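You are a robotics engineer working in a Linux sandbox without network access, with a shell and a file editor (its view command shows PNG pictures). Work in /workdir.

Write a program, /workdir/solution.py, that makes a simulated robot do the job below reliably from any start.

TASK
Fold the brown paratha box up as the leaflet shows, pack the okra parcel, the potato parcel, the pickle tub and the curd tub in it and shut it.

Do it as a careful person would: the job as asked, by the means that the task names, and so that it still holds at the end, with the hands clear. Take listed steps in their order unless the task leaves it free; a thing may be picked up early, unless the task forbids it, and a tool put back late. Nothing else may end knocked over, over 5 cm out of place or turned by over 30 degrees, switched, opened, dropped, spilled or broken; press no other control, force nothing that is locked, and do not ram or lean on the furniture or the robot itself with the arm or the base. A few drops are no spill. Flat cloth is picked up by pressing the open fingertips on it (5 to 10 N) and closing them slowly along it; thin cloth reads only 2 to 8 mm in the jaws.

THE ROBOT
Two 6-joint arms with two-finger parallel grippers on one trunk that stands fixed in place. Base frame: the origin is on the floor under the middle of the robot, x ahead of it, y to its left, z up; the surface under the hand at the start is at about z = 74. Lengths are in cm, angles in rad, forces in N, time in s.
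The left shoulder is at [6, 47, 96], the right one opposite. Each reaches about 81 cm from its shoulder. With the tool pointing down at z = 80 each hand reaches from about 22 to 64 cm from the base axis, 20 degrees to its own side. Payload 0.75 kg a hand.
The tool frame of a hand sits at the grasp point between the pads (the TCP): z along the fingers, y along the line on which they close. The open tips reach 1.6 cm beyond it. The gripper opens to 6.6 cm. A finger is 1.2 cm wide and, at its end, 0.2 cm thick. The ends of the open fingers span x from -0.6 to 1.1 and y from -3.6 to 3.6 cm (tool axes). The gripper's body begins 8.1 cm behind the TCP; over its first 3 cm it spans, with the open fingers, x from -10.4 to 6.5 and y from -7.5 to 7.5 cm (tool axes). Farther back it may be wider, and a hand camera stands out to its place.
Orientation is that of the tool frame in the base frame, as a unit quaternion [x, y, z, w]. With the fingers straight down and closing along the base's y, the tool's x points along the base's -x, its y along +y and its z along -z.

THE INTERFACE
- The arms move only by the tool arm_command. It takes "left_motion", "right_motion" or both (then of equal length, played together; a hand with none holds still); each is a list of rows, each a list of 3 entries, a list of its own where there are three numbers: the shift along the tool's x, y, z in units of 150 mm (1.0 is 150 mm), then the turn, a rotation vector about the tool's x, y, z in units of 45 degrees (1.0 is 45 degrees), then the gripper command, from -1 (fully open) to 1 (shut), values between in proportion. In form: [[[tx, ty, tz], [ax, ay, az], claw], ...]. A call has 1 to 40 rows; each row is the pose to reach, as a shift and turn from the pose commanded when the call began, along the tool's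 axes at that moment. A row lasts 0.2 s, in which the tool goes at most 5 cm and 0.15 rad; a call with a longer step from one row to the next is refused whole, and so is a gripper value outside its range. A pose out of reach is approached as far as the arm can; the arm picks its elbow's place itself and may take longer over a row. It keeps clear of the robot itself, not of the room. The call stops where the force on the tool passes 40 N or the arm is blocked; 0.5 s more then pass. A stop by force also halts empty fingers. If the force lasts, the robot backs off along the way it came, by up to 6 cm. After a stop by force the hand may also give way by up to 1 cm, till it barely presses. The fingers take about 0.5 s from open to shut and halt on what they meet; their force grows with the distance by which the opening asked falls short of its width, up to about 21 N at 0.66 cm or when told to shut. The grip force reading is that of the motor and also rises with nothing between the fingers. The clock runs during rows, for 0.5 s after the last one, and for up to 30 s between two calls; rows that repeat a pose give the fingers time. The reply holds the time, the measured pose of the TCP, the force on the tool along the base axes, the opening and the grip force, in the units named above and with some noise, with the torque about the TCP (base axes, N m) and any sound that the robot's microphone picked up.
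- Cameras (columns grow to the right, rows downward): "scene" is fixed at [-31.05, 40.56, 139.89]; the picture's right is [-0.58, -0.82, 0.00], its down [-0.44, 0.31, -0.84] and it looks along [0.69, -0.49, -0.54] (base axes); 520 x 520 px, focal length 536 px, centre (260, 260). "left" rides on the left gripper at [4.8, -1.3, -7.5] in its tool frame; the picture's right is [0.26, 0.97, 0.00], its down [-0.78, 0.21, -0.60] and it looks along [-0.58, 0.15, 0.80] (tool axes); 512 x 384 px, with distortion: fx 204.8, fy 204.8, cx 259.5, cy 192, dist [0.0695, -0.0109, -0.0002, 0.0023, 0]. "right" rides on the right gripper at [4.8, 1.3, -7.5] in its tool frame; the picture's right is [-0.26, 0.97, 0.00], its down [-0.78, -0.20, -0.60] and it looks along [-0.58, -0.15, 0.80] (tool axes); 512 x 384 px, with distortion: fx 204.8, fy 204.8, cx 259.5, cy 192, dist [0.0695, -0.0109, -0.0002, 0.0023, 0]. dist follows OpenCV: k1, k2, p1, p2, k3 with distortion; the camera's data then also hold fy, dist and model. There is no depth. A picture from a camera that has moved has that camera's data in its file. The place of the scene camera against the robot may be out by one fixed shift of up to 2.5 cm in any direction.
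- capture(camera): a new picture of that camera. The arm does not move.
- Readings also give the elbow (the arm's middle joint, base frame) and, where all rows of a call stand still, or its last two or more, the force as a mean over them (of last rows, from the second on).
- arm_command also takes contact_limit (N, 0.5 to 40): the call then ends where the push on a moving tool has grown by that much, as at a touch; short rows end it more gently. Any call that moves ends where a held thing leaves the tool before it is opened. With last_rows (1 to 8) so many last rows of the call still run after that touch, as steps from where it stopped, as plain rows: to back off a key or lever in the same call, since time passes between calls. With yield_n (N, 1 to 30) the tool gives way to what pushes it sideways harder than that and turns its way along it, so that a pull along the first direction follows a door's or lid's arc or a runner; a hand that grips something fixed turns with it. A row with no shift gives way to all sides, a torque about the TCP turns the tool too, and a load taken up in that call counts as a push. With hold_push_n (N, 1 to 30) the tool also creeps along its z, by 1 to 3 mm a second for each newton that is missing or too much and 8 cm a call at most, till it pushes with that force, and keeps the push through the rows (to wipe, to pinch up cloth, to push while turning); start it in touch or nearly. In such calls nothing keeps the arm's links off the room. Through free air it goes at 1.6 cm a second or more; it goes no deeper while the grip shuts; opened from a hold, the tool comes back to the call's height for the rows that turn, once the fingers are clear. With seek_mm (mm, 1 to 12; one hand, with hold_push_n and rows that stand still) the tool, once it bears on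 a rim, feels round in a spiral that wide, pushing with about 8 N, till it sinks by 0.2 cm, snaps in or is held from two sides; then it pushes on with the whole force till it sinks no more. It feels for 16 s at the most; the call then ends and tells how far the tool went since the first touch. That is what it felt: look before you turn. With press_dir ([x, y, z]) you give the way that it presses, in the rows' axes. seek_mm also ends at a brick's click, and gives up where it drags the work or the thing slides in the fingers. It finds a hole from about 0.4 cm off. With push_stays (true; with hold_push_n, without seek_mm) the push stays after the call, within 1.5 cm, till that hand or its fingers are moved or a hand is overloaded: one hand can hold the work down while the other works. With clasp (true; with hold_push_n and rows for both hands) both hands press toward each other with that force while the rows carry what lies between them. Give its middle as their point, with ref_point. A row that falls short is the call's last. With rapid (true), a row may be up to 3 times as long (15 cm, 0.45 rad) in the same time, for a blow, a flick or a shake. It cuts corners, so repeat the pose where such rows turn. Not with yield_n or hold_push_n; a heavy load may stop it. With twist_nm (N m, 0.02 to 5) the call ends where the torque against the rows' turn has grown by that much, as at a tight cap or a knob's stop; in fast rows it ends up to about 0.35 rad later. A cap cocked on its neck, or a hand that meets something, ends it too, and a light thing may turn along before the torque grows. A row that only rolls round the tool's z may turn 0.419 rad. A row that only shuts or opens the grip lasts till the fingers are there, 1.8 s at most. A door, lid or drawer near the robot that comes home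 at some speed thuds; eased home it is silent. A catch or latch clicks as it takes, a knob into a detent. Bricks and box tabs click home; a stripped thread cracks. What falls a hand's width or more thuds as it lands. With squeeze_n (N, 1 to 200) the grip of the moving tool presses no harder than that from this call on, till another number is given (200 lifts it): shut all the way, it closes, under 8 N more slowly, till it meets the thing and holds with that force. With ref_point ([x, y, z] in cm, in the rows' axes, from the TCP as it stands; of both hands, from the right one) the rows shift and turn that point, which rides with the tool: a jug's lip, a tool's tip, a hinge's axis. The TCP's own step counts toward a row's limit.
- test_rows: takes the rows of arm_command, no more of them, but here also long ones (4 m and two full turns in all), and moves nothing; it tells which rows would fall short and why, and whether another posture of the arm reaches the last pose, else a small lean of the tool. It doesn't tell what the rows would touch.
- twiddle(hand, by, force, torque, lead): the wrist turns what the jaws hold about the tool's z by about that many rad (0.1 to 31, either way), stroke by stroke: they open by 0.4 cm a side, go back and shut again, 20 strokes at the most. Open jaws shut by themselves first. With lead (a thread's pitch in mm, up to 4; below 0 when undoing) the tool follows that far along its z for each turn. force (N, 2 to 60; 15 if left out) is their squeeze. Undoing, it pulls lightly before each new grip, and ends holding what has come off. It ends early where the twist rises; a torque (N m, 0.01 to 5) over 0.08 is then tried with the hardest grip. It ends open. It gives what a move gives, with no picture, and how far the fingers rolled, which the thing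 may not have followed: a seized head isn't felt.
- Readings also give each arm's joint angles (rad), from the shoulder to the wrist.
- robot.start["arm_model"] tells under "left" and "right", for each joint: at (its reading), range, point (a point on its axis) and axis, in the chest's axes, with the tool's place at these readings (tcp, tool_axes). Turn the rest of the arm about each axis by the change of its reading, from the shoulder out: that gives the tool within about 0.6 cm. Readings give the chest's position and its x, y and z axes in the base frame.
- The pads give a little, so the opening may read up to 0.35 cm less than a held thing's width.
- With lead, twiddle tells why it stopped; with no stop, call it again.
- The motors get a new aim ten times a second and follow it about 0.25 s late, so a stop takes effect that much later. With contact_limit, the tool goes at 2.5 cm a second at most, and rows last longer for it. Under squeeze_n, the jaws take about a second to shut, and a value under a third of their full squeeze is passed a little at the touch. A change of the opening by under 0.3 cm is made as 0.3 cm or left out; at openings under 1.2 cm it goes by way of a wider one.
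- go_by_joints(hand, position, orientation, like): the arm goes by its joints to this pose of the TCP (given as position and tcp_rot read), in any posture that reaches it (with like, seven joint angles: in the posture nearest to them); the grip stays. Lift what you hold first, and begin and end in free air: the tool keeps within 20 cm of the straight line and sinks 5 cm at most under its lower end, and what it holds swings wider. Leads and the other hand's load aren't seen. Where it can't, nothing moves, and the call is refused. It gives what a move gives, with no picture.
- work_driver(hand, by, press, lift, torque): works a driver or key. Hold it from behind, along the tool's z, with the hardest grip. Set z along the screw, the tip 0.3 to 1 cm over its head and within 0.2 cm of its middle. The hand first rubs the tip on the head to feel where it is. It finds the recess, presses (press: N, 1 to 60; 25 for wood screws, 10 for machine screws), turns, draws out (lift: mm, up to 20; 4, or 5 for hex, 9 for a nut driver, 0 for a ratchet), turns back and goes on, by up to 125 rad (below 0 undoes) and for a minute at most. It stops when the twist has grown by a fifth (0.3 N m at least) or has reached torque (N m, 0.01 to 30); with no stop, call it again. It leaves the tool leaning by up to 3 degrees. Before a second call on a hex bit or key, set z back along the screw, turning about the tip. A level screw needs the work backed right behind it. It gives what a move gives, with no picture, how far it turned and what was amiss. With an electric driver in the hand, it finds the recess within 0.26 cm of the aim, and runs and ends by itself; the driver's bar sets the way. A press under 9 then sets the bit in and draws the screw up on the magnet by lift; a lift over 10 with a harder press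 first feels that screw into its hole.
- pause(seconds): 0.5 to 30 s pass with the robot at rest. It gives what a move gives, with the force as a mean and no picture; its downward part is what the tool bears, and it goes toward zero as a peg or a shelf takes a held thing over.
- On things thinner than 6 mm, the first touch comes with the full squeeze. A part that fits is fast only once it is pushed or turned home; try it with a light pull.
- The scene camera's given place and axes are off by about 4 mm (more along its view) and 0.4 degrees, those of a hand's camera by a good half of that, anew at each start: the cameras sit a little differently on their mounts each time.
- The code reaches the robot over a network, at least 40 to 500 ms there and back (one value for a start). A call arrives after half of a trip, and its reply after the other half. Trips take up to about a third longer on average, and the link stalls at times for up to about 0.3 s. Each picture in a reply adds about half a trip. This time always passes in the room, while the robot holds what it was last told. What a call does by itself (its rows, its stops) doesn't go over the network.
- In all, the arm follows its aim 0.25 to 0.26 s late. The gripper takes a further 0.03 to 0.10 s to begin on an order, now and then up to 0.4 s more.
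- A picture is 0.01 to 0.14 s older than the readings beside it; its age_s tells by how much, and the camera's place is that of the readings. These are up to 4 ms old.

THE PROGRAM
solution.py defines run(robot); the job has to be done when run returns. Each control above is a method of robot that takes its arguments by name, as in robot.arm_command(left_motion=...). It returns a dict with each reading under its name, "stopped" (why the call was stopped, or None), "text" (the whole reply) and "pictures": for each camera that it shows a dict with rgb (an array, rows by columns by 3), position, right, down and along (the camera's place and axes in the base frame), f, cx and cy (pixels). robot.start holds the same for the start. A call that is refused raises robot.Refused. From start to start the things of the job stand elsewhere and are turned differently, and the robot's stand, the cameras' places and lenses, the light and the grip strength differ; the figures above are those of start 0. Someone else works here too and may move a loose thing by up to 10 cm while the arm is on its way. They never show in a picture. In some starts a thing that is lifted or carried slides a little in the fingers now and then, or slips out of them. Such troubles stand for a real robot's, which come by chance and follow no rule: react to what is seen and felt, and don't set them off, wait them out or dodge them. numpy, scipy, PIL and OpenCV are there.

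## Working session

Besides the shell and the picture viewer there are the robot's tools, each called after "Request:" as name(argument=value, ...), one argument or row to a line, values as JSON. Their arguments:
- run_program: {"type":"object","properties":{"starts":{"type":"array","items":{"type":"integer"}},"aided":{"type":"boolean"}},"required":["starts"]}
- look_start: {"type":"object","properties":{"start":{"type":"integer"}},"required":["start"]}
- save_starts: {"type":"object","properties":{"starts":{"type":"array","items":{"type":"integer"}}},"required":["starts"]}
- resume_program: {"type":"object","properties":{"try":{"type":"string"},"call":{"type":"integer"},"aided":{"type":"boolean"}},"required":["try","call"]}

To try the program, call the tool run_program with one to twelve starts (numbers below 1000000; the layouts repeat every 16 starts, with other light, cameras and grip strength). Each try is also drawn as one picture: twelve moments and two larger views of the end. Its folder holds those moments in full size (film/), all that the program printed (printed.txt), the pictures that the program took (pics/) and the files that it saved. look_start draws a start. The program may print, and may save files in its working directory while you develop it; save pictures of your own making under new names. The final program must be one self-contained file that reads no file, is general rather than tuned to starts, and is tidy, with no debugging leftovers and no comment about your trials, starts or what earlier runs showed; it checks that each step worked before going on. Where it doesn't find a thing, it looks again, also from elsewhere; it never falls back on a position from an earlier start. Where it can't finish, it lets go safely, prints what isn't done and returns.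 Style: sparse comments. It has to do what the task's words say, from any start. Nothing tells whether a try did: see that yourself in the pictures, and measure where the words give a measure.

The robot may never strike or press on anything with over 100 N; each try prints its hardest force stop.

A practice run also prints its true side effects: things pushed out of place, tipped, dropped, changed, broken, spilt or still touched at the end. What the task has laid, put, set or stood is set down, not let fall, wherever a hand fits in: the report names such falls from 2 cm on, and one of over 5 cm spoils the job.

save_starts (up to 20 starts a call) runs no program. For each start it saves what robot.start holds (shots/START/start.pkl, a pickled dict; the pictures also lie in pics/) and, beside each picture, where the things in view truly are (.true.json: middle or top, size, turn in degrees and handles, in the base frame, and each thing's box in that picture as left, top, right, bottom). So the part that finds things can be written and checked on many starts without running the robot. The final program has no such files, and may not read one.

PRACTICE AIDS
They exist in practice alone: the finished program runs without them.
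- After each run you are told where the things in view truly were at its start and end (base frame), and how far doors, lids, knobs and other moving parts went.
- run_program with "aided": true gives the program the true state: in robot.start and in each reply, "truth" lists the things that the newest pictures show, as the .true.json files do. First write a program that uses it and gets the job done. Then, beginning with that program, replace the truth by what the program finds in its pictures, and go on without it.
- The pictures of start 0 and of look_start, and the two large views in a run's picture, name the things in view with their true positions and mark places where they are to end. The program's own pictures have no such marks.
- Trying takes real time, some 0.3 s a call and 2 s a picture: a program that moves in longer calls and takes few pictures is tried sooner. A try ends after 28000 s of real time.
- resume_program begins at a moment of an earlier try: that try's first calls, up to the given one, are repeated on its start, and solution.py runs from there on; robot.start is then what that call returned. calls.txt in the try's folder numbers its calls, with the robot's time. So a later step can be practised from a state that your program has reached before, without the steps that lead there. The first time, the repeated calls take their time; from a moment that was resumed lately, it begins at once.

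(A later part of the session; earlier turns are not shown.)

```bash
cd /workdir/src; cat see.py eyes.py room.py
```

```text
def box_panels():
    """name: (parent, point on the hinge, direction in which it lies flat, outline), in the axes of the box floor."""
    def both(*half):
        return list(half) + [(-x, y) for x, y in half[::-1]]

    panels = {
        "floor": (None, (0, 0), (0, 0), both((9.6, -9.95), (9.6, 9.95))),
        "front wall": ("floor", (0, 9.95), (0, 1), both((9.55, 9.95), (9.55, 15.15))),
        "wall top": ("front wall", (0, 15.15), (0, 1), both((9.24, 15.15), (9.24, 15.6))),
        "inner wall": ("wall top", (0, 15.6), (0, 1), both((9.24, 15.6), (9.24, 20.69))),
        "back wall": ("floor", (0, -9.95), (0, -1), both((9.55, -15.23), (9.55, -9.95))),
        "lid": ("back wall", (0, -15.23), (0, -1), both((9.24, -34.45), (9.24, -15.23))),
        "lid flap": ("lid", (0, -34.45), (0, -1), both((7.7, -38.94), (9.0, -34.45))),
    }
    for s, side in ((1, "left"), (-1, "right")):
        def mirrored(*points):
            return [(s * x, y) for x, y in points][::s]

        panels[side + " side"] = ("floor", (9.6 * s, 0), (s, 0), mirrored((9.6, -9.7), (14.79, -9.7), (14.79, 9.7), (9.6, 9.7)))
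        panels[side + " front ear"] = (side + " side", (0, 9.7), (0, 1),
                                       mirrored((9.8, 9.7), (14.79, 9.7), (14.79, 13.5), (13.67, 15.71), (9.8, 15.71)))
        panels[side + " back ear"] = (side + " side", (0, -9.7), (0, -1),
                                      mirrored((9.8, -15.45), (13.67, -15.45), (14.79, -13.5), (14.79, -9.7), (9.8, -9.7)))
        panels[side + " lid wing"] = ("lid", (9.24 * s, 0), (s, 0), mirrored(
            (9.24, -34.04), (13.76, -32.22), (13.76, -20.6), (12.16, -17.66), (10.56, -16.04), (9.24, -15.65)))
    return panels


class Card:
    """The box as hinged panels. Its state is x, y, lift, two tilts and the heading, then each hinge's angle."""

    PANELS = box_panels()
    NAMES = list(PANELS)

    def __init__(self):
        self.state, self.locked = np.zeros(5 + len(self.NAMES)), []
        self.hinges = [(self.NAMES.index(parent), vec(*point, 0), np.cross(vec(*out, 0), UP))
                       for parent, point, out, _ in self.PANELS.values() if parent]
        self.outlines = [np.array([(x, y, 0.0) for x, y in panel[3]]) for panel in self.PANELS.values()]
        self.bounds = np.zeros((len(self.NAMES), 6, 3))
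        edges, faces = [], []
        for k, corners in enumerate(self.outlines):
            for j, (a, b) in enumerate(zip(corners, np.roll(corners, -1, 0))):
                along, length = unit(b - a), np.linalg.norm(b - a)
                self.bounds[k, j] = along[1], -along[0], along[0] * a[1] - along[1] * a[0]
                hinged = [i for i, (parent, point, axis) in enumerate(self.hinges, 1) if k in (i, parent)
                          and np.linalg.norm(np.cross(a - point, axis)) + np.linalg.norm(np.cross(b - point, axis)) < 0.05]
                if hinged in ([], [k]):
                    edges += [(k, bool(hinged), *(a + s * along), *along) for s in np.arange(0.3, length - 0.2, 0.5)]
            grid = np.mgrid[-15:15:1.0, -39:21:1.0, 1:2].reshape(3, -1).T + (0.5, 0.3, 0)
            faces += [(k, x, y, 0) for x, y, _ in grid[(grid @ self.bounds[k, :len(corners)].T < -0.4).all(1)]]
        edges += [(0, 0, s * x, 9.51, 0, 1, 0, 0) for s in (1, -1) for x in np.arange(4, 7, 0.5)]
        edges, faces = np.array(edges), np.array(faces)
        tabs = (edges[:, 3] > 20.68) & (np.abs(np.abs(edges[:, 2]) - 5.35) < 1.75)
        edges[tabs, 3] += 0.2
        self.edge_panel, self.creased, self.edge, self.tangent = edges[:, 0].astype(int), edges[:, 1] > 0, edges[:, 2:5], edges[:, 5:]
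        self.face_panel, self.face = faces[:, 0].astype(int), faces[:, 1:]

    def index(self, name):
        return 5 + self.NAMES.index(name)

    def __getitem__(self, name):
        return math.degrees(self.state[self.index(name)])

    def __setitem__(self, name, angle):
        self.state[self.index(name)] = math.radians(angle)

    @property
    def centre(self):
        return vec(*self.state[:2], TABLE)

    @property
    def heading(self):
        return wrap(self.state[5])

    def at(self, x, y, z=0.0):
        return self.centre + self.towards(x, y, z)

    def towards(self, x, y, z=0.0):
        return rot_z(self.heading) @ vec(x, y, z)

    @property
    def place(self):
        return vec(*self.state[:2], self.heading)

    def posed(self, place=None, angles=()):
        """A copy of the box at another place (x, y, heading) or with other angles."""
        other = copy.copy(self)
        other.state = self.state.copy()
        other.state[[0, 1, 5]] = self.place if place is None else place
        for name in angles:
            other[name] = angles[name]
        return other

    def rim(self):
        return self.placed(self.edge_panel[::4], self.edge[::4])

    def frames(self, state=None):
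        state = self.state if state is None else state
        R, t = [rot((state[3], state[4], 0)) @ rot_z(state[5])], [state[:3] + (0, 0, TABLE + 0.1)]
        for (parent, point, axis), angle in zip(self.hinges, state[6:]):
            R.append(R[parent] @ rot(axis * angle))
            t.append(t[parent] + (R[parent] - R[-1]) @ point)
        return np.array(R), np.array(t)

    def placed(self, panel, points, state=None):
        R, t = self.frames(state)
        return np.einsum("...ij,...j->...i", R[panel], points) + t[panel]

    def hidden(self, points, eye, state):
        R, t = self.frames(state)
        a, b = np.einsum("kij,ki->kj", R, eye - t)[:, None], (points - t[:, None]) @ R
        hit = a + (b - a) * (a[..., 2:] / (a[..., 2:] - b[..., 2:] + 1e-12))
        hit[..., 2] = 1
        inside = (hit @ self.bounds.transpose(0, 2, 1) <= 1e-9).all(2)
        return (inside & (a[..., 2] * b[..., 2] < 0) & (np.abs(b[..., 2]) > 0.12)).any(0)

    def outline_in(self, view, state):
        """The edge points in view: which they are, their pixels and normals, and the pixels that each stands for."""
        points = self.placed(self.edge_panel, self.edge, state)
        pixels = view.project(points)
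        along = view.project(self.placed(self.edge_panel, self.edge + 0.5 * self.tangent, state)) - pixels
        length = np.linalg.norm(along, axis=1) + 1e-9
        seen = (view.sample(view.clear, pixels) > 0.5) & (points[:, 0] > TRUNK + 0.5)
        seen &= ~(self.creased & (np.abs(state[5 + self.edge_panel]) < 0.5))
        seen[seen] = ~self.hidden(points[seen], view.p, state)
        return np.flatnonzero(seen), pixels[seen], along[seen, ::-1] * (1, -1) / length[seen, None], length[seen]

    def score(self, view, state):
        """How well a state explains the picture: edges where it has them, and card where its faces are."""
        which, pixels, normals, length = self.outline_in(view, state)
        edge = view.edge_profile(pixels, normals, vec(-1.2, 0, 1.2)).max(1)
        edge = edge ** 2 / (edge ** 2 + 0.04 ** 2)
        crowd = np.zeros(np.add(view.clear.shape, 2) // 2, np.float32)
        np.add.at(crowd, tuple(np.round(pixels[:, ::-1].T / 2).astype(int)), length)
        length = length * np.minimum(0.11 * np.maximum(length, 6) / view.sample(cv2.GaussianBlur(crowd, (7, 7), 1.2), pixels / 2), 1)
        faces = view.card_at(self.placed(self.face_panel, self.face, state))
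        return (edge - np.where(self.creased[which], 0.15, 0.4)) @ length + 4 * np.minimum(faces, 0).sum()

    def refine(self, view, state, spread, windows, first=None):
        """Draws the edges onto those of the picture; `spread` tells how far each part of the state may be off `first`."""
        free, first = np.flatnonzero(spread), state if first is None else first
        for window in windows:
            which, pixels, normals, _ = self.outline_in(view, state)
            offsets = np.linspace(-window, window, int(4 * window) + 1)
            profile = view.edge_profile(pixels, normals, offsets)
            best = (profile / (1 + (offsets / window) ** 2)).argmax(1)
            strength = profile[np.arange(len(best)), best]
            found = (strength > 0.03) & (best > 0) & (best < len(offsets) - 1)
            which, normals, goal = which[found], normals[found], (pixels + offsets[best, None] * normals)[found]

            def misfit(s):
                return ((view.project(self.placed(self.edge_panel[which], self.edge[which], s)) - goal) * normals).sum(1)

            error, scale = misfit(state), max(0.7, window / 4)
            slopes = np.array([misfit(state + d) - error for d in 1e-4 * np.eye(len(state))[free]]).T / 1e-4
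            prior, step = (4 * scale / spread[free]) ** 2, np.zeros(len(free))
            for k in range(6):
                weight = np.minimum(strength[found] / 0.08, 1) / (1 + ((error + slopes @ step) / scale / (1 + 2 / 2 ** k)) ** 2)
                step = -np.linalg.solve(slopes.T * weight @ slopes + np.diag(prior), slopes.T * weight @ error + prior * (state - first)[free])
            state = state.copy()
            state[free] += step
        good = np.abs(misfit(state)) < 1.2
        return state, (which[good], goal[good], normals[good]), good.sum() / max(len(pixels), 1)

    def search(self, views, state, turn, reach):
        """The place where the card's outline, cast on the table, covers most of the brown in the pictures."""
        cell, half = 0.5, 90
        size = half + int(reach / cell)
        grid = np.mgrid[-size:size + 1, -size:size + 1, 0:1].reshape(3, -1).T * cell + (state[0], state[1], TABLE)
        brown = sum(view.card_at(grid) for view in views).reshape(2 * size + 1, -1)
        best, eye = (-np.inf, state), views[0].p
        for angle in np.radians(np.arange(-turn, turn + 1, 2.5)):
            trial = state + angle * np.eye(len(state))[5]
            shadow = np.zeros((2 * half + 1,) * 2, np.float32)
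            for k, corners in enumerate(self.outlines):
                rays = self.placed(k, corners, trial) - eye
                cast = eye + rays * ((TABLE - eye[2]) / np.minimum(rays[:, 2:], -3))
                cv2.fillConvexPoly(shadow, np.round((cast[:, 1::-1] - state[1::-1]) / cell + half).astype(np.int32), 1.0)
            _, top, _, (j, i) = cv2.minMaxLoc(cv2.matchTemplate(brown.astype(np.float32), shadow, cv2.TM_CCORR))
            if top > best[0]:
                trial[:2] += (vec(i, j) + half - size) * cell
                best = top, trial
        return best[1]

    def doubt(self, state):
        """What it costs a state, in the units of the score, to differ from what was expected."""
        return 50 * np.minimum(np.abs(state - self.state)[6:], 0.4).sum() + 4 * min(np.linalg.norm((state - self.state)[:2]), 4)

    def scan(self, view, state, name, low, high):
        trials = np.tile(state, (len(range(low, high + 1, 4)) + 1, 1))
        trials[1:, self.index(name)] = np.radians(range(low, high + 1, 4))
        return max(trials, key=lambda trial: self.score(view, trial) - self.doubt(trial))

    def track(self, view, unsure):
        """Updates the state from a picture; `unsure` gives the range of each hinge that has been worked on.
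        Returns the share of the edges in view that were found."""
        spread = np.r_[3, 3, 0, 0, 0, 0.2, np.full(len(self.hinges), 0.03)]
        spread[[self.index(name) for name in self.locked]] = 0
        spread[[self.index(name) for name in unsure]] = 0.12
        results = []
        for windows in ((7, 5), (20, 14, 9, 5), None):
            if not windows and max(result[:2] for result in results)[1] > 0.93:
                break
            state = self.state if windows else self.search([view], self.state, 30, 13)
            state = self.refine(view, state, spread * (np.arange(len(spread)) < 6), windows or (14, 9, 5))[0]
            if any(np.abs(state - result[3]).max() < 0.1 for result in results):
                continue
            start = state
            for _ in range(2 if unsure else 1):
                for name, (low, high) in unsure.items():
                    state = self.scan(view, state, name, low, high)
                first = np.where(np.abs(state - self.state) < 0.2, self.state, state)
                state, _, share = self.refine(view, state, spread, (7, 4, 3, 2), first)
            results.append((self.score(view, state) - self.doubt(state), share, state, start))
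        _, share, self.state, _ = max(results, key=lambda result: result[0])
        return share


class View:
    """A picture of a hand's camera, rid of its distortion, with the camera's true place."""

    FINGERS = ([(194, 166), (200, 180), (160, 383), (0, 383), (0, 246)], [(328, 132), (511, 138), (511, 383), (462, 383), (328, 150)])

    def __init__(self, picture, arm, tints):
        self.arm, self.joints = arm, picture["joints"]
        u, _, vt = np.linalg.svd(np.column_stack([picture["right"], picture["down"], picture["along"]]))
        self.read = np.array(picture["position"], float), u @ vt
        self.place()
        self.focal, self.middle = vec(picture["f"], picture["fy"]), vec(picture["cx"], picture["cy"])
        K = np.array([[self.focal[0], 0, self.middle[0]], [0, self.focal[1], self.middle[1]], [0, 0, 1]])
        raw = np.asarray(picture["rgb"], np.uint8)
        maps = cv2.initUndistortRectifyMap(K, np.array(picture["dist"], float), None, K, raw.shape[1::-1], cv2.CV_32FC1)
        self.rgb = cv2.remap(raw, *maps, cv2.INTER_CUBIC, borderMode=cv2.BORDER_REPLICATE)
        clear = np.ones(raw.shape[:2], np.uint8)
        for finger in np.array(self.FINGERS):
            cv2.fillPoly(clear, [finger if picture["camera"] == "right" else finger * (-1, 1) + (516, 0)], 0)
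        clear = self.open = cv2.remap(cv2.erode(clear, np.ones((21, 21))), *maps, cv2.INTER_NEAREST)

        logs = np.log(cv2.GaussianBlur(self.rgb.astype(np.float32), (0, 0), 0.8) + 4)
        light, red, yellow = logs.mean(2), logs[..., 0] - logs[..., 1], logs[..., 1] - logs[..., 2]
        lit = (clear > 0) & (light > 3.7)
        tints += np.histogram2d(red[lit], yellow[lit], 100, [(-0.3, 0.7)] * 2)[0]
        counts = cv2.GaussianBlur(tints, (0, 0), 2)
        tint = np.add(np.unravel_index((counts[25:, 22:] * counts[:-25, :-22]).argmax(), (75, 78)), (25.5, 22.5)) / 100 - 0.3
        red, yellow = red - float(tint[0]), yellow - float(tint[1])
        warmth = red + yellow
        card = (warmth > -0.2) & (warmth < 0.55) & (np.abs(red - 0.7 * yellow) < 0.14)
        light -= np.median(light[card & lit]) if (card & lit).sum() > 2000 else np.median(light[lit]) + 0.15
        dark = cv2.morphologyEx(np.uint8(light < -1.0), cv2.MORPH_OPEN, np.ones((7, 7)))
        self.clear = np.int8(cv2.erode(clear, np.ones((5, 5)), borderValue=0) > cv2.dilate(dark, np.ones((11, 11))))
        self.evidence = np.where(card, self.clear, -self.clear)
        off = np.hypot(*(cv2.GaussianBlur(c, (0, 0), 1) for c in (red + 0.25, yellow + 0.22)))
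        self.bare = self.clear * (off < 0.06) * (light < 0.4)

        near = cv2.dilate(cv2.medianBlur(np.uint8(card), 3), np.ones((5, 5))) * np.float32(self.clear)
        slopes = [[cv2.Sobel(c, cv2.CV_32F, *d, scale=0.125) for d in ((1, 0), (0, 1))] for c in (light, 1.2 * warmth)]
        self.tensor = [cv2.GaussianBlur(sum(s[i] * s[j] for s in slopes), (0, 0), 0.9) * near for i, j in ((0, 0), (0, 1), (1, 1))]
        self.colours = light, red, yellow

    def slim(self):
        """Keeps only what the map of the table is made of."""
        self.rgb = self.tensor = self.colours = None

    def place(self, error=None):
        self.p, self.R = self.arm.camera(self.joints, *self.read, error)

    def project(self, points):
        q = (points - self.p) @ self.R
        return np.where(q[..., 2:] > 1, q[..., :2] / np.maximum(q[..., 2:], 1) * self.focal + self.middle, -1e3)

    def cast(self, pixels, height):
        """Where the rays through these pixels meet a level plane."""
        flat = (np.asarray(pixels, float) - self.middle) / self.focal
        rays = np.concatenate([flat, np.ones_like(flat[..., :1])], -1) @ self.R.T
        return self.p + rays * (height - self.p[2]) / np.minimum(rays[..., 2:], -1e-3)

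    @staticmethod
    def sample(image, pixels):
        return map_coordinates(image, [pixels[..., 1], pixels[..., 0]], np.float32, order=1)

    def card_at(self, points):
        """1 where card is seen, -1 where something else is, and 0 where the robot is in the way."""
        return self.sample(self.evidence, self.project(points)) * (points[..., 0] > TRUNK + 0.5)

    def edge_profile(self, pixels, normals, offsets):
        along = pixels[:, None] + offsets[:, None] * normals[:, None]
        xx, xy, yy = (self.sample(image, along) for image in self.tensor)
        x, y = normals[:, :1], normals[:, 1:]
        return np.sqrt(np.maximum(x * x * xx + 2 * x * y * xy + y * y * yy, 0))


class Eyes:
    """Keeps track of the box with the hand cameras, and learns from the flat blank where the hands truly are."""

    SPREAD = np.repeat([0.08, 0.08, 0.01, 0.7, 0.005, 0.3], 3)

    def __init__(self, rig):
        self.rig, self.card = rig, Card()
        self.tints = {hand: np.zeros((100, 100)) for hand in HANDS}

    def view(self, hand):
        return View(self.rig.look(hand), self.rig.arms[hand], self.tints[hand])

    @staticmethod
    def facing(p, target, roll):
        """The orientation at p that has the target in the clear part of the picture."""
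        return axes(target - p, rot_z(math.radians(roll))[:, 1]) @ rot_y(0.2)

    def find_blank(self):
        views = [self.view(hand) for hand in HANDS[::-1]]
        self.card.state[:2] = 38, -20
        self.card.state = self.card.search(views, self.card.state, 70, 35)

    def stations(self, hand, count):
        """Poses from which to look at the blank, as unlike each other as may be, in a short tour."""
        rig, target = self.rig, self.card.at(0, -4 if hand == "right" else 6)
        options = []
        for x, y, z, roll in itertools.product((27, 34, 41), range(-21, 43, 7), (91, 101), range(-90, 91, 45)):
            p = vec(x, target[1] + y, z)
            R = self.facing(p, target, roll)
            q = rig.arms[hand].joints_for(p, R)[0]
            if rig.arms[hand].slack(p, R) > 0.5 and abs(q[3]) < 1.4 and R[2, 2] < -0.62:
                options.append((p, R, q * (2, 2, 2, 1, 1, 0.6)))
        if len(options) < count:
            raise Trouble("the %s hand cannot get a good look at the blank" % hand)
        joints = np.array([q for _, _, q in options])
        chosen = [np.linalg.norm(joints - joints.mean(0), axis=1).argmin()]
        while len(chosen) < count:
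            chosen.append(np.linalg.norm(joints[:, None] - joints[chosen], axis=2).min(1).argmax())
        tour = [chosen.pop(0)]
        while chosen:
            tour.append(chosen.pop(np.linalg.norm(joints[chosen] - joints[tour[-1]], axis=1).argmin()))
        return [options[k][:2] for k in tour]

    def sighting(self, view):
        """The blank's edge points in a picture whose camera may be off by some degrees."""
        card = self.card
        spread = np.r_[3, 3, 2, 0.1, 0.1, 0.1, np.zeros(len(card.hinges))]
        fits = [card.refine(view, state, spread, (24, 18, 12, 8, 5, 3, 2, 2))
                for state in (card.state, card.search([view], card.state, 30, 13))]
        state, points, share = max(fits, key=lambda fit: card.score(view, fit[0]))
        return (view, *points) if share > 0.7 and len(points[0]) > 80 else None

    def adjust(self, sightings):
        """Fits the arms' errors and the blank's place to the sightings; tells if they agree."""
        card, arms = self.card, list(self.rig.arms.values())
        spread = np.r_[self.SPREAD, self.SPREAD, 20, 20, 1]

        def state(x):
            return card.state + x[36:] @ np.eye(len(card.state))[[0, 1, 5]]

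        def misfit(x):
            points, parts = card.placed(card.edge_panel, card.edge, state(x)), [x / spread]
            for view, which, goal, normals in sightings:
                view.place(x[:36].reshape(2, 18)[arms.index(view.arm)])
                parts.append(((view.project(points[which]) - goal) * normals).sum(1) * 10 / math.sqrt(len(which)))
            return parts

        fit = least_squares(lambda x: np.concatenate(misfit(x)), np.r_[arms[0].error, arms[1].error, 0, 0, 0],
                            x_scale=np.minimum(spread, 1), max_nfev=15, ftol=1e-4)
        self.misfits = [np.linalg.norm(part) for part in misfit(fit.x)]
        agree = max(self.misfits) < 8
        if agree:
            arms[0].error, arms[1].error, card.state = fit.x[:18], fit.x[18:36], state(fit.x)
        return agree

    def calibrate(self):
        """Has each hand look at the blank from all round; begins anew if the blank was moved meanwhile."""
        rig = self.rig
        for _ in range(3):
            self.find_blank()
            sightings, views = [], []
            for hand, other in (HANDS[::-1], HANDS):
                rig.park(other)
                seen = 0
                for p, R in self.stations(hand, 9):
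                    rig.fly(hand, p, R)
                    views.append(self.view(hand))
                    sighting = self.sighting(views[-1])
                    views[-1].slim()
                    if sighting and self.adjust(sightings + [sighting]):
                        sightings.append(sighting)
                        seen += 1
                if seen < 7:
                    break
            else:
                for view in views:
                    view.place()
                return views
        raise Trouble("the hand cameras did not see the blank well enough")


class Room:
    """A map of the table: its near edge, and how far each place is from what stands on it."""

    CELLS = np.mgrid[0:101, -100:61, TABLE:TABLE + 1].transpose(1, 2, 3, 0)[:, :, 0]
    HAND = np.vstack([Arm.BODY, [(0.4, 3.5, 1.6), (0.4, -3.5, 1.6), (0.4, 5, -3), (0.4, -5, -3)]])

    def __init__(self, views, card):
        seen, bare, brown = (sum(view.sample(getattr(view, kind), view.project(self.CELLS)) > 0.5 for view in views)
                             for kind in ("clear", "bare", "evidence"))
        table = bare > 0.3 * seen
        under = card.hidden((self.CELLS - UP).reshape(-1, 3), card.at(0, 0, 1e4), card.state).reshape(seen.shape)
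        free = table | ((cv2.dilate(np.uint8(under), np.ones((5, 5))) > 0) & (bare + brown > 0.5 * seen))
        self.edge = np.median(cv2.medianBlur(np.uint8(free), 3)[:, 30:130].argmax(0))
        free[:int(self.edge) + 3] = True
        free = cv2.morphologyEx(cv2.medianBlur(np.uint8(free), 3), cv2.MORPH_CLOSE, np.ones((3, 3)))
        free = cv2.morphologyEx(free, cv2.MORPH_OPEN, np.ones((5, 5))) > 0
        self.distance = np.where(free, distance_transform_edt(free) - 0.5, 0.5 - distance_transform_edt(~free))

    def clearance(self, points):
        """Takes things to rise from their outline no more steeply than the leaflet's stand."""
        level = map_coordinates(self.distance, [points[..., 0], points[..., 1] + 100], order=1, mode="nearest")
        return (level + 0.73 * (points[..., 2] - TABLE)).min(-1)

    def hand_slack(self, arm, p, R):
        points = p[..., None, :] + self.HAND @ R.swapaxes(-1, -2)
        backed = np.where(points[..., 2] < TABLE + 0.6, points[..., 0] - self.edge - 1, np.inf).min(-1)
        return np.minimum.reduce([arm.slack(p, R), self.clearance(points) - 0.5, backed])

    def box_slack(self, points):
        off_trunk = np.where(points[..., 2] > TABLE + 0.7, points[..., 0] - TRUNK - 1.2, np.inf).min(-1)
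        return np.minimum.reduce([self.clearance(points) - 0.5, off_trunk, points[..., 0].mean(-1) - self.edge - 3.5])
```

```bash
cd /workdir/src; cat shop.py job.py dbg.py
```

```text
class Balked(Exception):
    """A hand was stopped on its way."""


class Crease:
    """Hand poses at a crease of the box; `out` points along the flat flap. One fingertip is inside, one outside."""

    def __init__(self, card, point, out, side, skew=0):
        self.point, self.out, self.side, self.skew = card.at(*point), card.towards(*out), side, skew

    def offset(self, finger, gap):
        return vec(0.4 - np.clip(self.skew / 20, -0.5, 0.5), -finger * self.side * gap / 2, 1.55)

    def pose(self, finger, along, height, lean, gap, ask=None):
        """The inner (-1) or outer (1) fingertip, or their middle (0), at this place."""
        upright = axes(-UP, -self.side * self.out) @ rot_y(math.radians(self.skew))
        R = rot(np.cross(self.out, UP) * math.radians(lean)) @ upright
        return self.point + along * self.out + height * UP - R @ self.offset(finger, gap), R, gap if ask is None else ask

    def between(self, outer, inner, less=0.0):
        span = np.subtract(outer, inner)
        gap = np.linalg.norm(span)
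        return self.pose(1, *outer, math.degrees(math.atan2(span[1], span[0])), gap, max(0.01, gap - less))


class Work:
    """A step on the box, with the hand poses and box shapes that it needs. The first pose is the one to look from."""

    hand, tries = "right", 4
    options, shapes, unsure = [(0,)], [{}], {}

    def __init__(self, shop):
        self.shop, self.rig, self.card = shop, shop.rig, shop.card
        self.handicap = dict.fromkeys(self.options, 0.0)
        self.trim = np.zeros(3)

    def cost(self, option):
        return self.handicap[option] + abs(option[0]) / 25

    def liking(self, places):
        return 0.0

    def setback(self):
        return 0.3

    def lookouts(self, *option):
        return self.poses(self.card, *option)[:1]

    def check(self, option):
        self.shop.hover(self, option)
        return self.done()

    def go(self, *ways, hand=None, **options):
        if not self.rig.go(hand or self.hand, *ways, **options):
            raise Balked

    def move(self, *ways, hand=None, **options):
        if not self.rig.move(hand or self.hand, *ways, **options):
            raise Balked

    def tip(self, k, finger):
        p, R = self.rig.pose(self.hand)
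        d = p + R @ k.offset(finger, self.rig.gap(self.hand)) - k.point
        return d @ k.out, d[2]

    def bear(self, k, ways, want, gain=0.0, **options):
        """Follows waypoints while the inner fingertip presses; the push is trimmed towards the wanted force."""
        rig = self.rig
        done = rig.move(self.hand, *ways, step=1.0, turn=0.06, push=want + self.trim, at=k.offset(-1, rig.gap(self.hand)), **options)
        if done:
            self.trim = self.trim + gain * np.clip(want + rig.force(self.hand), -8, 8)
        return done


class Drag(Work):
    """Takes a raised side by its faces and slides the box."""

    options = list(itertools.product((0, 15, -15), (0, 5, -5), (1, -1)))

    def cost(self, option):
        raised = self.card["left side" if option[2] > 0 else "right side"] > 55
        return super().cost(option) + abs(option[1]) / 10 + (option[2] < 0) / 2 if raised else np.inf

    def poses(self, card, skew, along, sign):
        k = Crease(card, (9.6 * sign, along), (sign, 0), sign, skew)
        return [("right", *k.pose(0, 0, height, 0, 5)[:2]) for height in (13, 1.5)]

    def lookouts(self, *option):
        (hand, p, R), _ = self.poses(self.card, *option)
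        return [(hand, p + self.card.towards(-aside * option[2], 0, 3), R) for aside in (8, 4, 0)]

    def along(self, places, option):
        return [self.poses(self.card.posed(place), *option)[1] for place in places]

    def do(self, place, skew, along, sign):
        rig, card, name = self.rig, self.card, "left side" if sign > 0 else "right side"
        k = Crease(card, (9.6 * sign, along), (sign, 0), sign, skew)
        middle = 2.6 * math.cos(math.radians(card[name]))
        self.go(k.pose(0, middle, 7.5, 0, 5), k.pose(0, middle, 1.5, 0, 5), squeeze_n=200)
        self.move(k.pose(0, 0, 1.5, 0, 0.3, 0), step=0.4)
        rig.grip(self.hand, 0)
        ways = [pose[1:] for pose in self.along(np.linspace(card.place, place, 5)[1:], (skew, along, sign))]
        self.shop.touched({name: (50, 100)})
        self.go(*ways, step=2.0, turn=0.06)
        card.state[[0, 1, 5]] = place
        rig.grip(self.hand, 5)
        self.move((ways[-1][0] + 7 * UP, ways[-1][1]))


class Shop:
    """Brings the box to where a step can be done, looks at it, and has the step done until it shows."""

    PLACES = np.mgrid[24:53:1.0, -44:-3:1.5, -0.7:0.71:0.07].reshape(3, -1).T

    def __init__(self, rig, eyes, room):
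        self.rig, self.eyes, self.card, self.room = rig, eyes, eyes.card, room
        self.unsure, self.fresh = {}, False

    @property
    def over(self):
        """A height at which the hands pass over the box."""
        return max(self.card.rim()[:, 2].max() + 5.5, TABLE + 11)

    def reach(self, poses, places):
        """By about how many cm the hands can pass through these poses, shifted and turned by each of the places."""
        turn, shift = rot_z(places[:, 2]), places * (1, 1, 0)
        slack, spins = np.full(len(places), 2.0), {hand: np.zeros(len(places)) for hand in HANDS}
        for hand, p, R in poses:
            live, arm = slack > -2, self.rig.arms[hand]
            p, R = turn[live] @ p + shift[live], turn[live] @ R
            spin = arm.joints_for(p, R)[0][:, 5]
            wound, spins[hand][live] = np.abs(spin - spins[hand][live]) > math.pi, spin
            slack[live] = np.minimum(slack[live], np.where(wound, -5, self.room.hand_slack(arm, p, R)))
        return slack

    def slack(self, work, option, places):
        return self.reach(work.poses(self.card.posed(np.zeros(3)), *option), places)

    def room_for(self, shapes, places):
        rims = np.vstack([self.card.posed(np.zeros(3), shape).rim()[::2] for shape in shapes])
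        return self.room.box_slack(rims @ rot_z(places[:, 2]).swapaxes(1, 2) + (places * (1, 1, 0))[:, None])

    def rate(self, work, places):
        """The best option for each place, with its slack and its merit."""
        slack = np.array([self.slack(work, option, places) for option in work.options])
        merit = np.minimum(slack, 0.7 + 0.4 * (slack - 0.7)) + 3 * np.minimum(slack - 0.2, 0)
        merit -= np.array([work.cost(option) for option in work.options])[:, None]
        best, each = merit.argmax(0), np.arange(len(places))
        return best, slack[best, each], merit[best, each]

    def plan(self, work):
        """Where to slide the box for a step and how to hold it for that; None if it is best left where it is."""
        here, drag = self.card.place[None], Drag(self)
        (_, (slack,), (merit,)), room = self.rate(work, here), self.room_for(work.shapes, here)[0]
        if min(slack, room + 0.5) > 0 and merit + work.liking(here) > -1.2:
            return None
        start = np.array([self.slack(drag, option, here)[0] - 10 * np.isinf(drag.cost(option)) for option in drag.options])
        if start.max() < -1:
            return None
        drag.options = [option for option, slack in zip(drag.options, start) if slack >= min(start.max(), 0.3)]
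        rooms = self.room_for([{}] + work.shapes, self.PLACES)
        places, rooms = self.PLACES[rooms > -1], rooms[rooms > -1]
        _, _, merits = self.rate(work, places)
        holds, _, holding = self.rate(drag, places)
        merits += work.liking(places) + 3 * np.minimum(rooms - 0.5, 0) + 0.3 * np.minimum(rooms, 2.5) + np.minimum(holding, 0)
        merits -= np.linalg.norm((places - here) * (1, 1, 20), axis=1) / 40
        least = min(self.room_for([{}], here)[0], 0) - 0.3
        for k in np.argsort(-merits)[:1500]:
            if merits[k] < merit + work.liking(here) + 3 * min(room, 0) + 0.5:
                break
            way, hold = np.linspace(here[0], places[k], 9), drag.options[holds[k]]
            if self.room_for([{}], way[1:]).min() > least:
                if self.reach(drag.along(way, hold), np.zeros((1, 3))) > min(start.max(), 0) - 0.3:
                    return places[k], hold
        return None

    def vantage(self, hand, target, wish):
        """The pose nearest to a wished place from which a hand's camera faces the target."""
        ps = wish + np.mgrid[-12:13:3, -12:13:3, 0:1].reshape(3, -1).T
        options = [(p, self.eyes.facing(p, target, roll), roll) for p in ps for roll in range(-90, 91, 30)]
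        p, R, roll = (np.array(column) for column in zip(*options))
        slack = np.minimum(self.room.hand_slack(self.rig.arms[hand], p, R), 10 * (-0.55 - R[:, 2, 2]))
        best = (20 * np.minimum(slack - 1, 0) - np.linalg.norm(p - wish, axis=1) - np.abs(roll) / 20).argmax()
        return p[best], R[best]

    def fly(self, hand, p, R, gap=FULL_GAP):
        if not self.rig.fly(hand, p, R, gap, self.over):
            raise Balked

    def touched(self, hinges):
        self.unsure.update(hinges)
        self.fresh = False

    def track(self, hand):
        return self.card.track(self.eyes.view(hand), {name: span for name, span in self.unsure.items() if name not in self.card.locked})

    def watch(self, hand):
        """Updates the box from a hand's camera; looks from elsewhere if it is not plainly where it was thought to be."""
        card, was = self.card, self.card.state.copy()
        share = self.track(hand)
        if share < 0.7 or np.abs((card.state - was)[[0, 1, 5]] * (1, 1, 8)).max() > 3:
            sign = 1 if hand == "left" else -1
            for aside in ((-6, 10 * sign), (4, 14 * sign), (-8, 0), None):
                if aside is None:
                    raise Trouble("the box was lost from sight")
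                if share < 0.55:
                    card.state = was.copy()
                wish = vec(*(card.centre[:2] + aside), max(self.over + 4, TABLE + 24))
                self.fly(hand, *self.vantage(hand, card.at(0, -3), wish))
                share = self.track(hand)
                if share >= 0.55:
                    break
        self.unsure, self.fresh = {}, True

    def lookout(self, work, option):
        poses = work.lookouts(*option)
        return next((pose for pose in poses if self.room.hand_slack(self.rig.arms[pose[0]], *pose[1:]) > 0.2), poses[-1])

    def hover(self, work, option):
        """Looks at the box from near where the hand is going to work, unless it has just done so."""
        for attempt in range(3):
            hand, p, R = self.lookout(work, option)
            p0, R0 = self.rig.goal(hand)
            self.rig.park(HANDS[hand == "left"], self.over)
            if np.linalg.norm(p - p0) > 4 or np.linalg.norm(rotvec(R0.T @ R)) > 0.45:
                self.fly(hand, p, R)
                self.fresh = False
            if self.fresh or attempt == 2:
                return
            self.watch(hand)

    def approach(self, work):
        for attempt in range(4):
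            plan = self.plan(work) if attempt < 3 else None
            if plan:
                drag = Drag(self)
                self.hover(drag, plan[1])
                drag.do(plan[0], *plan[1])
            option = work.options[self.rate(work, self.card.place[None])[0][0]]
            before = self.slack(work, option, self.card.place[None])[0]
            if before > -1.5:
                self.hover(work, option)
                if self.slack(work, option, self.card.place[None])[0] > min(before, 0.3) - 0.6:
                    return option
        raise Trouble("there is no place for the box at which the hands reach to " + work.title)

    def withdraw(self):
        """Lets go and lifts both hands off the box."""
        for hand in HANDS:
            p, R = self.rig.pose(hand)
            if p[2] < self.over - 1:
                gap = min(self.rig.gap(hand) + 1.5, FULL_GAP)
                self.rig.move(hand, *[(p, R, gap)] * 3)
                back = p - 4 * R[:, 2]
                self.rig.move(hand, (back, R), (vec(*back[:2], max(self.over, back[2])), R), step=2)

    def carry_out(self, work):
        for _ in range(work.tries):
            try:
                option = self.approach(work)
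                self.touched(work.unsure)
                work.do(*option)
                if work.check(option):
                    return
                work.handicap[option] += work.setback()
            except Balked:
                self.fresh = False
                self.withdraw()
        raise Trouble("could not " + work.title)


class Job:
    def __init__(self, robot):
        self.rig = Rig(robot)
        self.eyes = Eyes(self.rig)
        self.shop = None
        self.steps = [self.survey, self.sides, self.ears, self.inner_wall, self.front_wall, self.roll, self.lid_flaps,
                      self.back_ears, self.back_wall, self.pack, self.shut]

    def survey(self):
        views = self.eyes.calibrate()
        self.shop = Shop(self.rig, self.eyes, Room(views, self.eyes.card))

    def easiest_first(self, works):
        shop = self.shop
        while works:
            here = shop.card.place[None]
            work = max(works, key=lambda w: shop.rate(w, here)[2][0] + 3 * min(shop.room_for(w.shapes, here)[0], 0))
            shop.carry_out(work)
            works.remove(work)

    def sides(self):
        self.easiest_first([Fold(self.shop, name + " side", (9.6 * s, 0), (s, 0), s, 5.19, 158, 77, (2, -2, -5, 5))
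                            for name, s in (("left", 1), ("right", -1))])

    def ears(self):
        self.easiest_first([Ear(self.shop, sx, sy) for sx in (-1, 1) for sy in (1, -1)])

    def inner_wall(self):
        self.shop.carry_out(Fold(self.shop, "inner wall", (0, 15.375), (0, 1), -1, 5.315, 152, 65, (-2, 0, 2)))

    def front_wall(self):
        self.shop.carry_out(FrontWall(self.shop))

    def roll(self):
        self.shop.carry_out(Roll(self.shop))

    def lid_flaps(self):
        works = [Fold(self.shop, name + " lid wing", (9.24 * s, -26.5), (s, 0), s, 4.52, 174, 88, (0, 2, -2))
                 for name, s in (("left", 1), ("right", -1))]
        self.easiest_first(works + [Fold(self.shop, "lid flap", (0, -34.45), (0, -1), 1, 4.49, 120, 55, (0, 2, -2))])

    def back_ears(self):
        self.shop.carry_out(BackEars(self.shop))

    def back_wall(self):
        self.shop.carry_out(BackWall(self.shop))

    def pack(self):
        self.shop.carry_out(Pack(self.shop, order()))

    def shut(self):
        self.shop.carry_out(Shut(self.shop))
        for hand in HANDS:
            self.rig.park(hand, self.shop.over)


import sys, types, pickle, os, time as _time, traceback
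np.set_printoptions(precision=2, suppress=True, linewidth=250)
_log = open("log.txt", "w", buffering=1)
def log(*a):
    print(*a, file=_log)
_STD = ("stops so far", "time", "left_", "right_", "left j", "right j", "chest")
_short = lambda k: "".join(w[0] for w in k.split())
class Spy:
    def __init__(s, robot):
        s.robot, s.start, s.Refused, s.calls, s.truth, s.rig, s.unsure = robot, robot.start, robot.Refused, 0, {}, None, ()
        s.take(robot.start); s.shown, s.until = {}, 1e9
    def take(s, r):
        for t in r.get("truth") or []:
            s.truth[t["name"].replace("brown paratha box ", "")] = dict(t, call=s.calls)
    def brief(s):
        b = s.truth.get("brown paratha box")
        if not b: return ""
        return "| %s %.0f %s " % (b["centre"], (b["yaw"] % 360) - 180, b["tilt"] or "") + " ".join("%s=%.0f" % (_short(k), t["now"]) for k, t in sorted(s.truth.items()) if "now" in t and abs(t["now"]) > 0.9 and t["call"] == s.calls)
    def moved(s):
        out = ""
        for k, t in s.truth.items():
            if "now" not in t and "centre" in t and k != "brown paratha box":
                v = np.r_[t["centre"], t.get("yaw", 0) / 15, t.get("tilt", 0) / 15]
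                if k in s.shown and np.abs(v - s.shown[k]).max() > 0.15: out += " MOVED %s %s y%.0f t%.0f" % (k, t["centre"], t.get("yaw", 0), t.get("tilt", 0))
                if k not in s.shown or np.abs(v - s.shown[k]).max() > 0.15: s.shown[k] = v
        return out
    def __getattr__(s, name):
        def call(**kw):
            r = getattr(s.robot, name)(**kw)
            s.calls += 1; s.take(r)
            if name == "arm_command" and s.rig:
                rig = s.rig; rig.reading = r
                h = "left" if "left_motion" in kw else "right"
                extra = [l[:110] for l in r["text"].split("\n") if not l.startswith(_STD)]
                p, R = rig.pose(h); g, G = rig.goal(h)
                log(s.calls, "t%.1f" % r["time"], h[0], len(kw[h + "_motion"]), "at", p, "err", p - g, np.degrees(rotvec(R @ G.T)).round(1), "F", rig.force(h), "gap", rig.gap(h), r[h + "_finger_force"], *extra, s.brief() + s.moved())
            return r
        return call
SPY = None
def after(cls, name):
    def deco(f):
        old = getattr(cls, name)
        def new(self, *a, **k):
            out = old(self, *a, **k); f(self, out, *a, **k); return out
        setattr(cls, name, new)
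    return deco
def before(cls, name):
    def deco(f):
        old = getattr(cls, name)
        def new(self, *a, **k):
            f(self, *a, **k); return old(self, *a, **k)
        setattr(cls, name, new)
    return deco
def true_state(card):
    T = SPY.truth; s = card.state.copy()
    if "brown paratha box" not in T: return s
    b = T["brown paratha box"]
    s[:2] = b["centre"][:2]; s[5] = wrap(math.radians(b["yaw"] + 180))
    for n in card.NAMES[1:]:
        if n in T: s[card.index(n)] = math.radians(T[n].get("now", 0))
    return s
def compare(card, *tag):
    s = true_state(card); e = card.state - s
    log("SEE", SPY.calls, *tag, card.state[:2], "%.0f" % math.degrees(card.heading), "err", e[:2], "%.1f" % math.degrees(wrap(e[5])),
        " ".join("%s=%.0f/%.0f" % (_short(n), card[n], math.degrees(s[card.index(n)])) for n in card.NAMES[1:] if abs(wrap(e[card.index(n)])) > 0.09 or n in getattr(SPY, "unsure", ())))
@after(Rig, "__init__")
def _(rig, out, robot): SPY.rig = rig
@after(Rig, "look")
def _(rig, pic, camera):
    ok, jpg = cv2.imencode(".png", np.asarray(pic["rgb"], np.uint8))
    pickle.dump(dict(pic=dict(pic, rgb=jpg), truth=SPY.truth, error={h: a.error for h, a in rig.arms.items()}, state=SPY.eyes.card.state.copy(), unsure=dict(SPY.job.shop.unsure) if SPY.job.shop else {}, locked=SPY.eyes.card.locked, tints=SPY.eyes.tints[camera].astype(np.float32) if camera in HANDS else None), open("p%04d.pkl" % SPY.calls, "wb"))
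@after(Eyes, "__init__")
def _(eyes, out, rig): SPY.eyes = eyes
@after(Eyes, "sighting")
def _(eyes, s, view):
    if not s: log("CAL no sighting", SPY.calls)
@after(Eyes, "adjust")
def _(eyes, ok, S):
    if not ok or len(S) > 15: log("CAL", SPY.calls, len(S), ok, "worst %.1f prior %.1f" % (max(eyes.misfits[1:]), eyes.misfits[0]))
@after(Eyes, "calibrate")
def _(eyes, out):
    compare(eyes.card, "calibrated")
def name_of(w): return getattr(w, "title", type(w).__name__)
@after(Shop, "track")
def _(shop, share, hand):
    SPY.unsure = tuple(shop.unsure); compare(shop.card, hand[0], "share %.2f" % share)
@after(Shop, "plan")
def _(shop, plan, work):
    b, s, m = shop.rate(work, shop.card.place[None])
    log("PLAN", SPY.calls, name_of(work), "here", work.options[b[0]], "slack %.1f room %.1f" % (s[0], shop.room_for(work.shapes, shop.card.place[None])[0]), *(("->", plan[0] * (1, 1, 57.3), plan[1]) if plan else ()))
@before(Shop, "withdraw")
def _(shop): log("BALK", SPY.calls, traceback.format_exc().strip().split("\n")[-6:-2])
@after(Fold, "take")
def _(w, out, k, rest): log("TAKE", SPY.calls, w.name, "rest %.0f inside %.1f depth %.2f" % (rest, *out), "skew", k.skew)
@after(Fold, "bend")
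def _(w, out, *a): log("BEND", SPY.calls, "to %.0f" % out)
@before(Shop, "hover")
def _(shop, *a):
    if shop.rig.reading["time"] > SPY.until: SPY.until = 1e9; raise Trouble("time is up")
@before(Pack, "fetch")
def _(w, *a):
    if w.rig.reading["time"] > SPY.until: SPY.until = 1e9; raise Trouble("time is up")
@after(Pack, "route")
def _(w, r, item): log("ROUTE", SPY.calls, item.name, r[0], r[1], r[2] * (1, 1, 1, 57.3), r[3] * (1, 1, 1, 57.3))
@after(Pack, "sight")
def _(w, ok, item, view, near, reach):
    t = SPY.truth.get(item.name)
    if t and (ok or reach < 20):
        e = item.place[:3] - vec(*t["centre"][:2], t["foot_top_z"][0]) if ok else ""
        log("ITEM", SPY.calls, item.name, ok, "%.2f" % item.score, t["centre"], "err", e, "%.0f" % math.degrees(wrap(2 * (item.place[3] - math.radians(t["yaw"] + 90))) / 2) if ok and "parcel" in item.name else "")
@after(Pack, "bring")
def _(w, ok, hand, item, *a): log("BRING", SPY.calls, item.name, ok, w.rig.gap(hand))
BUDGET = dict(survey=400, sides=380, ears=280, inner_wall=200, front_wall=150, roll=300, lid_flaps=480, back_ears=130, back_wall=130, pack=520, shut=200)
def save(job, k):
    robot, job.rig.robot = job.rig.robot, None
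    pickle.dump((dict(job.__dict__, steps=None), SPY.calls, SPY.truth), open("ck%d.pkl" % k, "wb"))
    job.rig.robot = robot
    log("CK", k, "call", SPY.calls, "t %.0f" % job.rig.reading["time"], "real %.0f" % (_time.time() - _T0), "next", job.steps[k].__name__ if k < len(job.steps) else "")
_T0 = _time.time()
_m = sys.modules["sol"] = types.ModuleType("sol")
for _n, _c in list(globals().items()):
    if isinstance(_c, type) and _c.__module__ == Rig.__module__ and _c is not Rig or _c is Rig: setattr(_m, _n, _c)
for _c in vars(_m).values():
    if isinstance(_c, type): _c.__module__ = "sol"
def drive(robot, last=99, resume=None):
    global SPY
    SPY = Spy(robot); job = SPY.job = Job(SPY); first = 0
    if robot.start["time"] > 5:
        import glob
        for f in glob.glob("/workdir/runs/%s/ck*.pkl" % resume):
            d, calls, truth = pickle.load(open(f, "rb"))
            if abs(d["rig"].reading["time"] - robot.start["time"]) < 6 and np.abs(d["rig"].joints("right") - job.rig.joints("right")).max() < 0.01:
                first = int(re.search(r"ck(\d+)", f)[1]); job.__dict__.update(d, steps=job.steps)
                job.rig.robot, job.rig.reading, SPY.calls, SPY.rig, SPY.eyes = SPY, robot.start, calls, job.rig, job.eyes
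                SPY.truth = dict(truth, **SPY.truth); break
        else: log("FAIL no checkpoint"); return
    for k in range(first, min(last, len(job.steps))):
        SPY.until = job.rig.reading["time"] + BUDGET[job.steps[k].__name__]
        try:
            job.steps[k]()
        except Exception as e:
            log("FAIL", SPY.calls, job.steps[k].__name__, repr(e))
            if not isinstance(e, Trouble): log(traceback.format_exc())
            if not job.shop: return
            job.shop.withdraw()
        save(job, k + 1)
        if job.rig.reading["time"] > 1900: break
    log("END")
```

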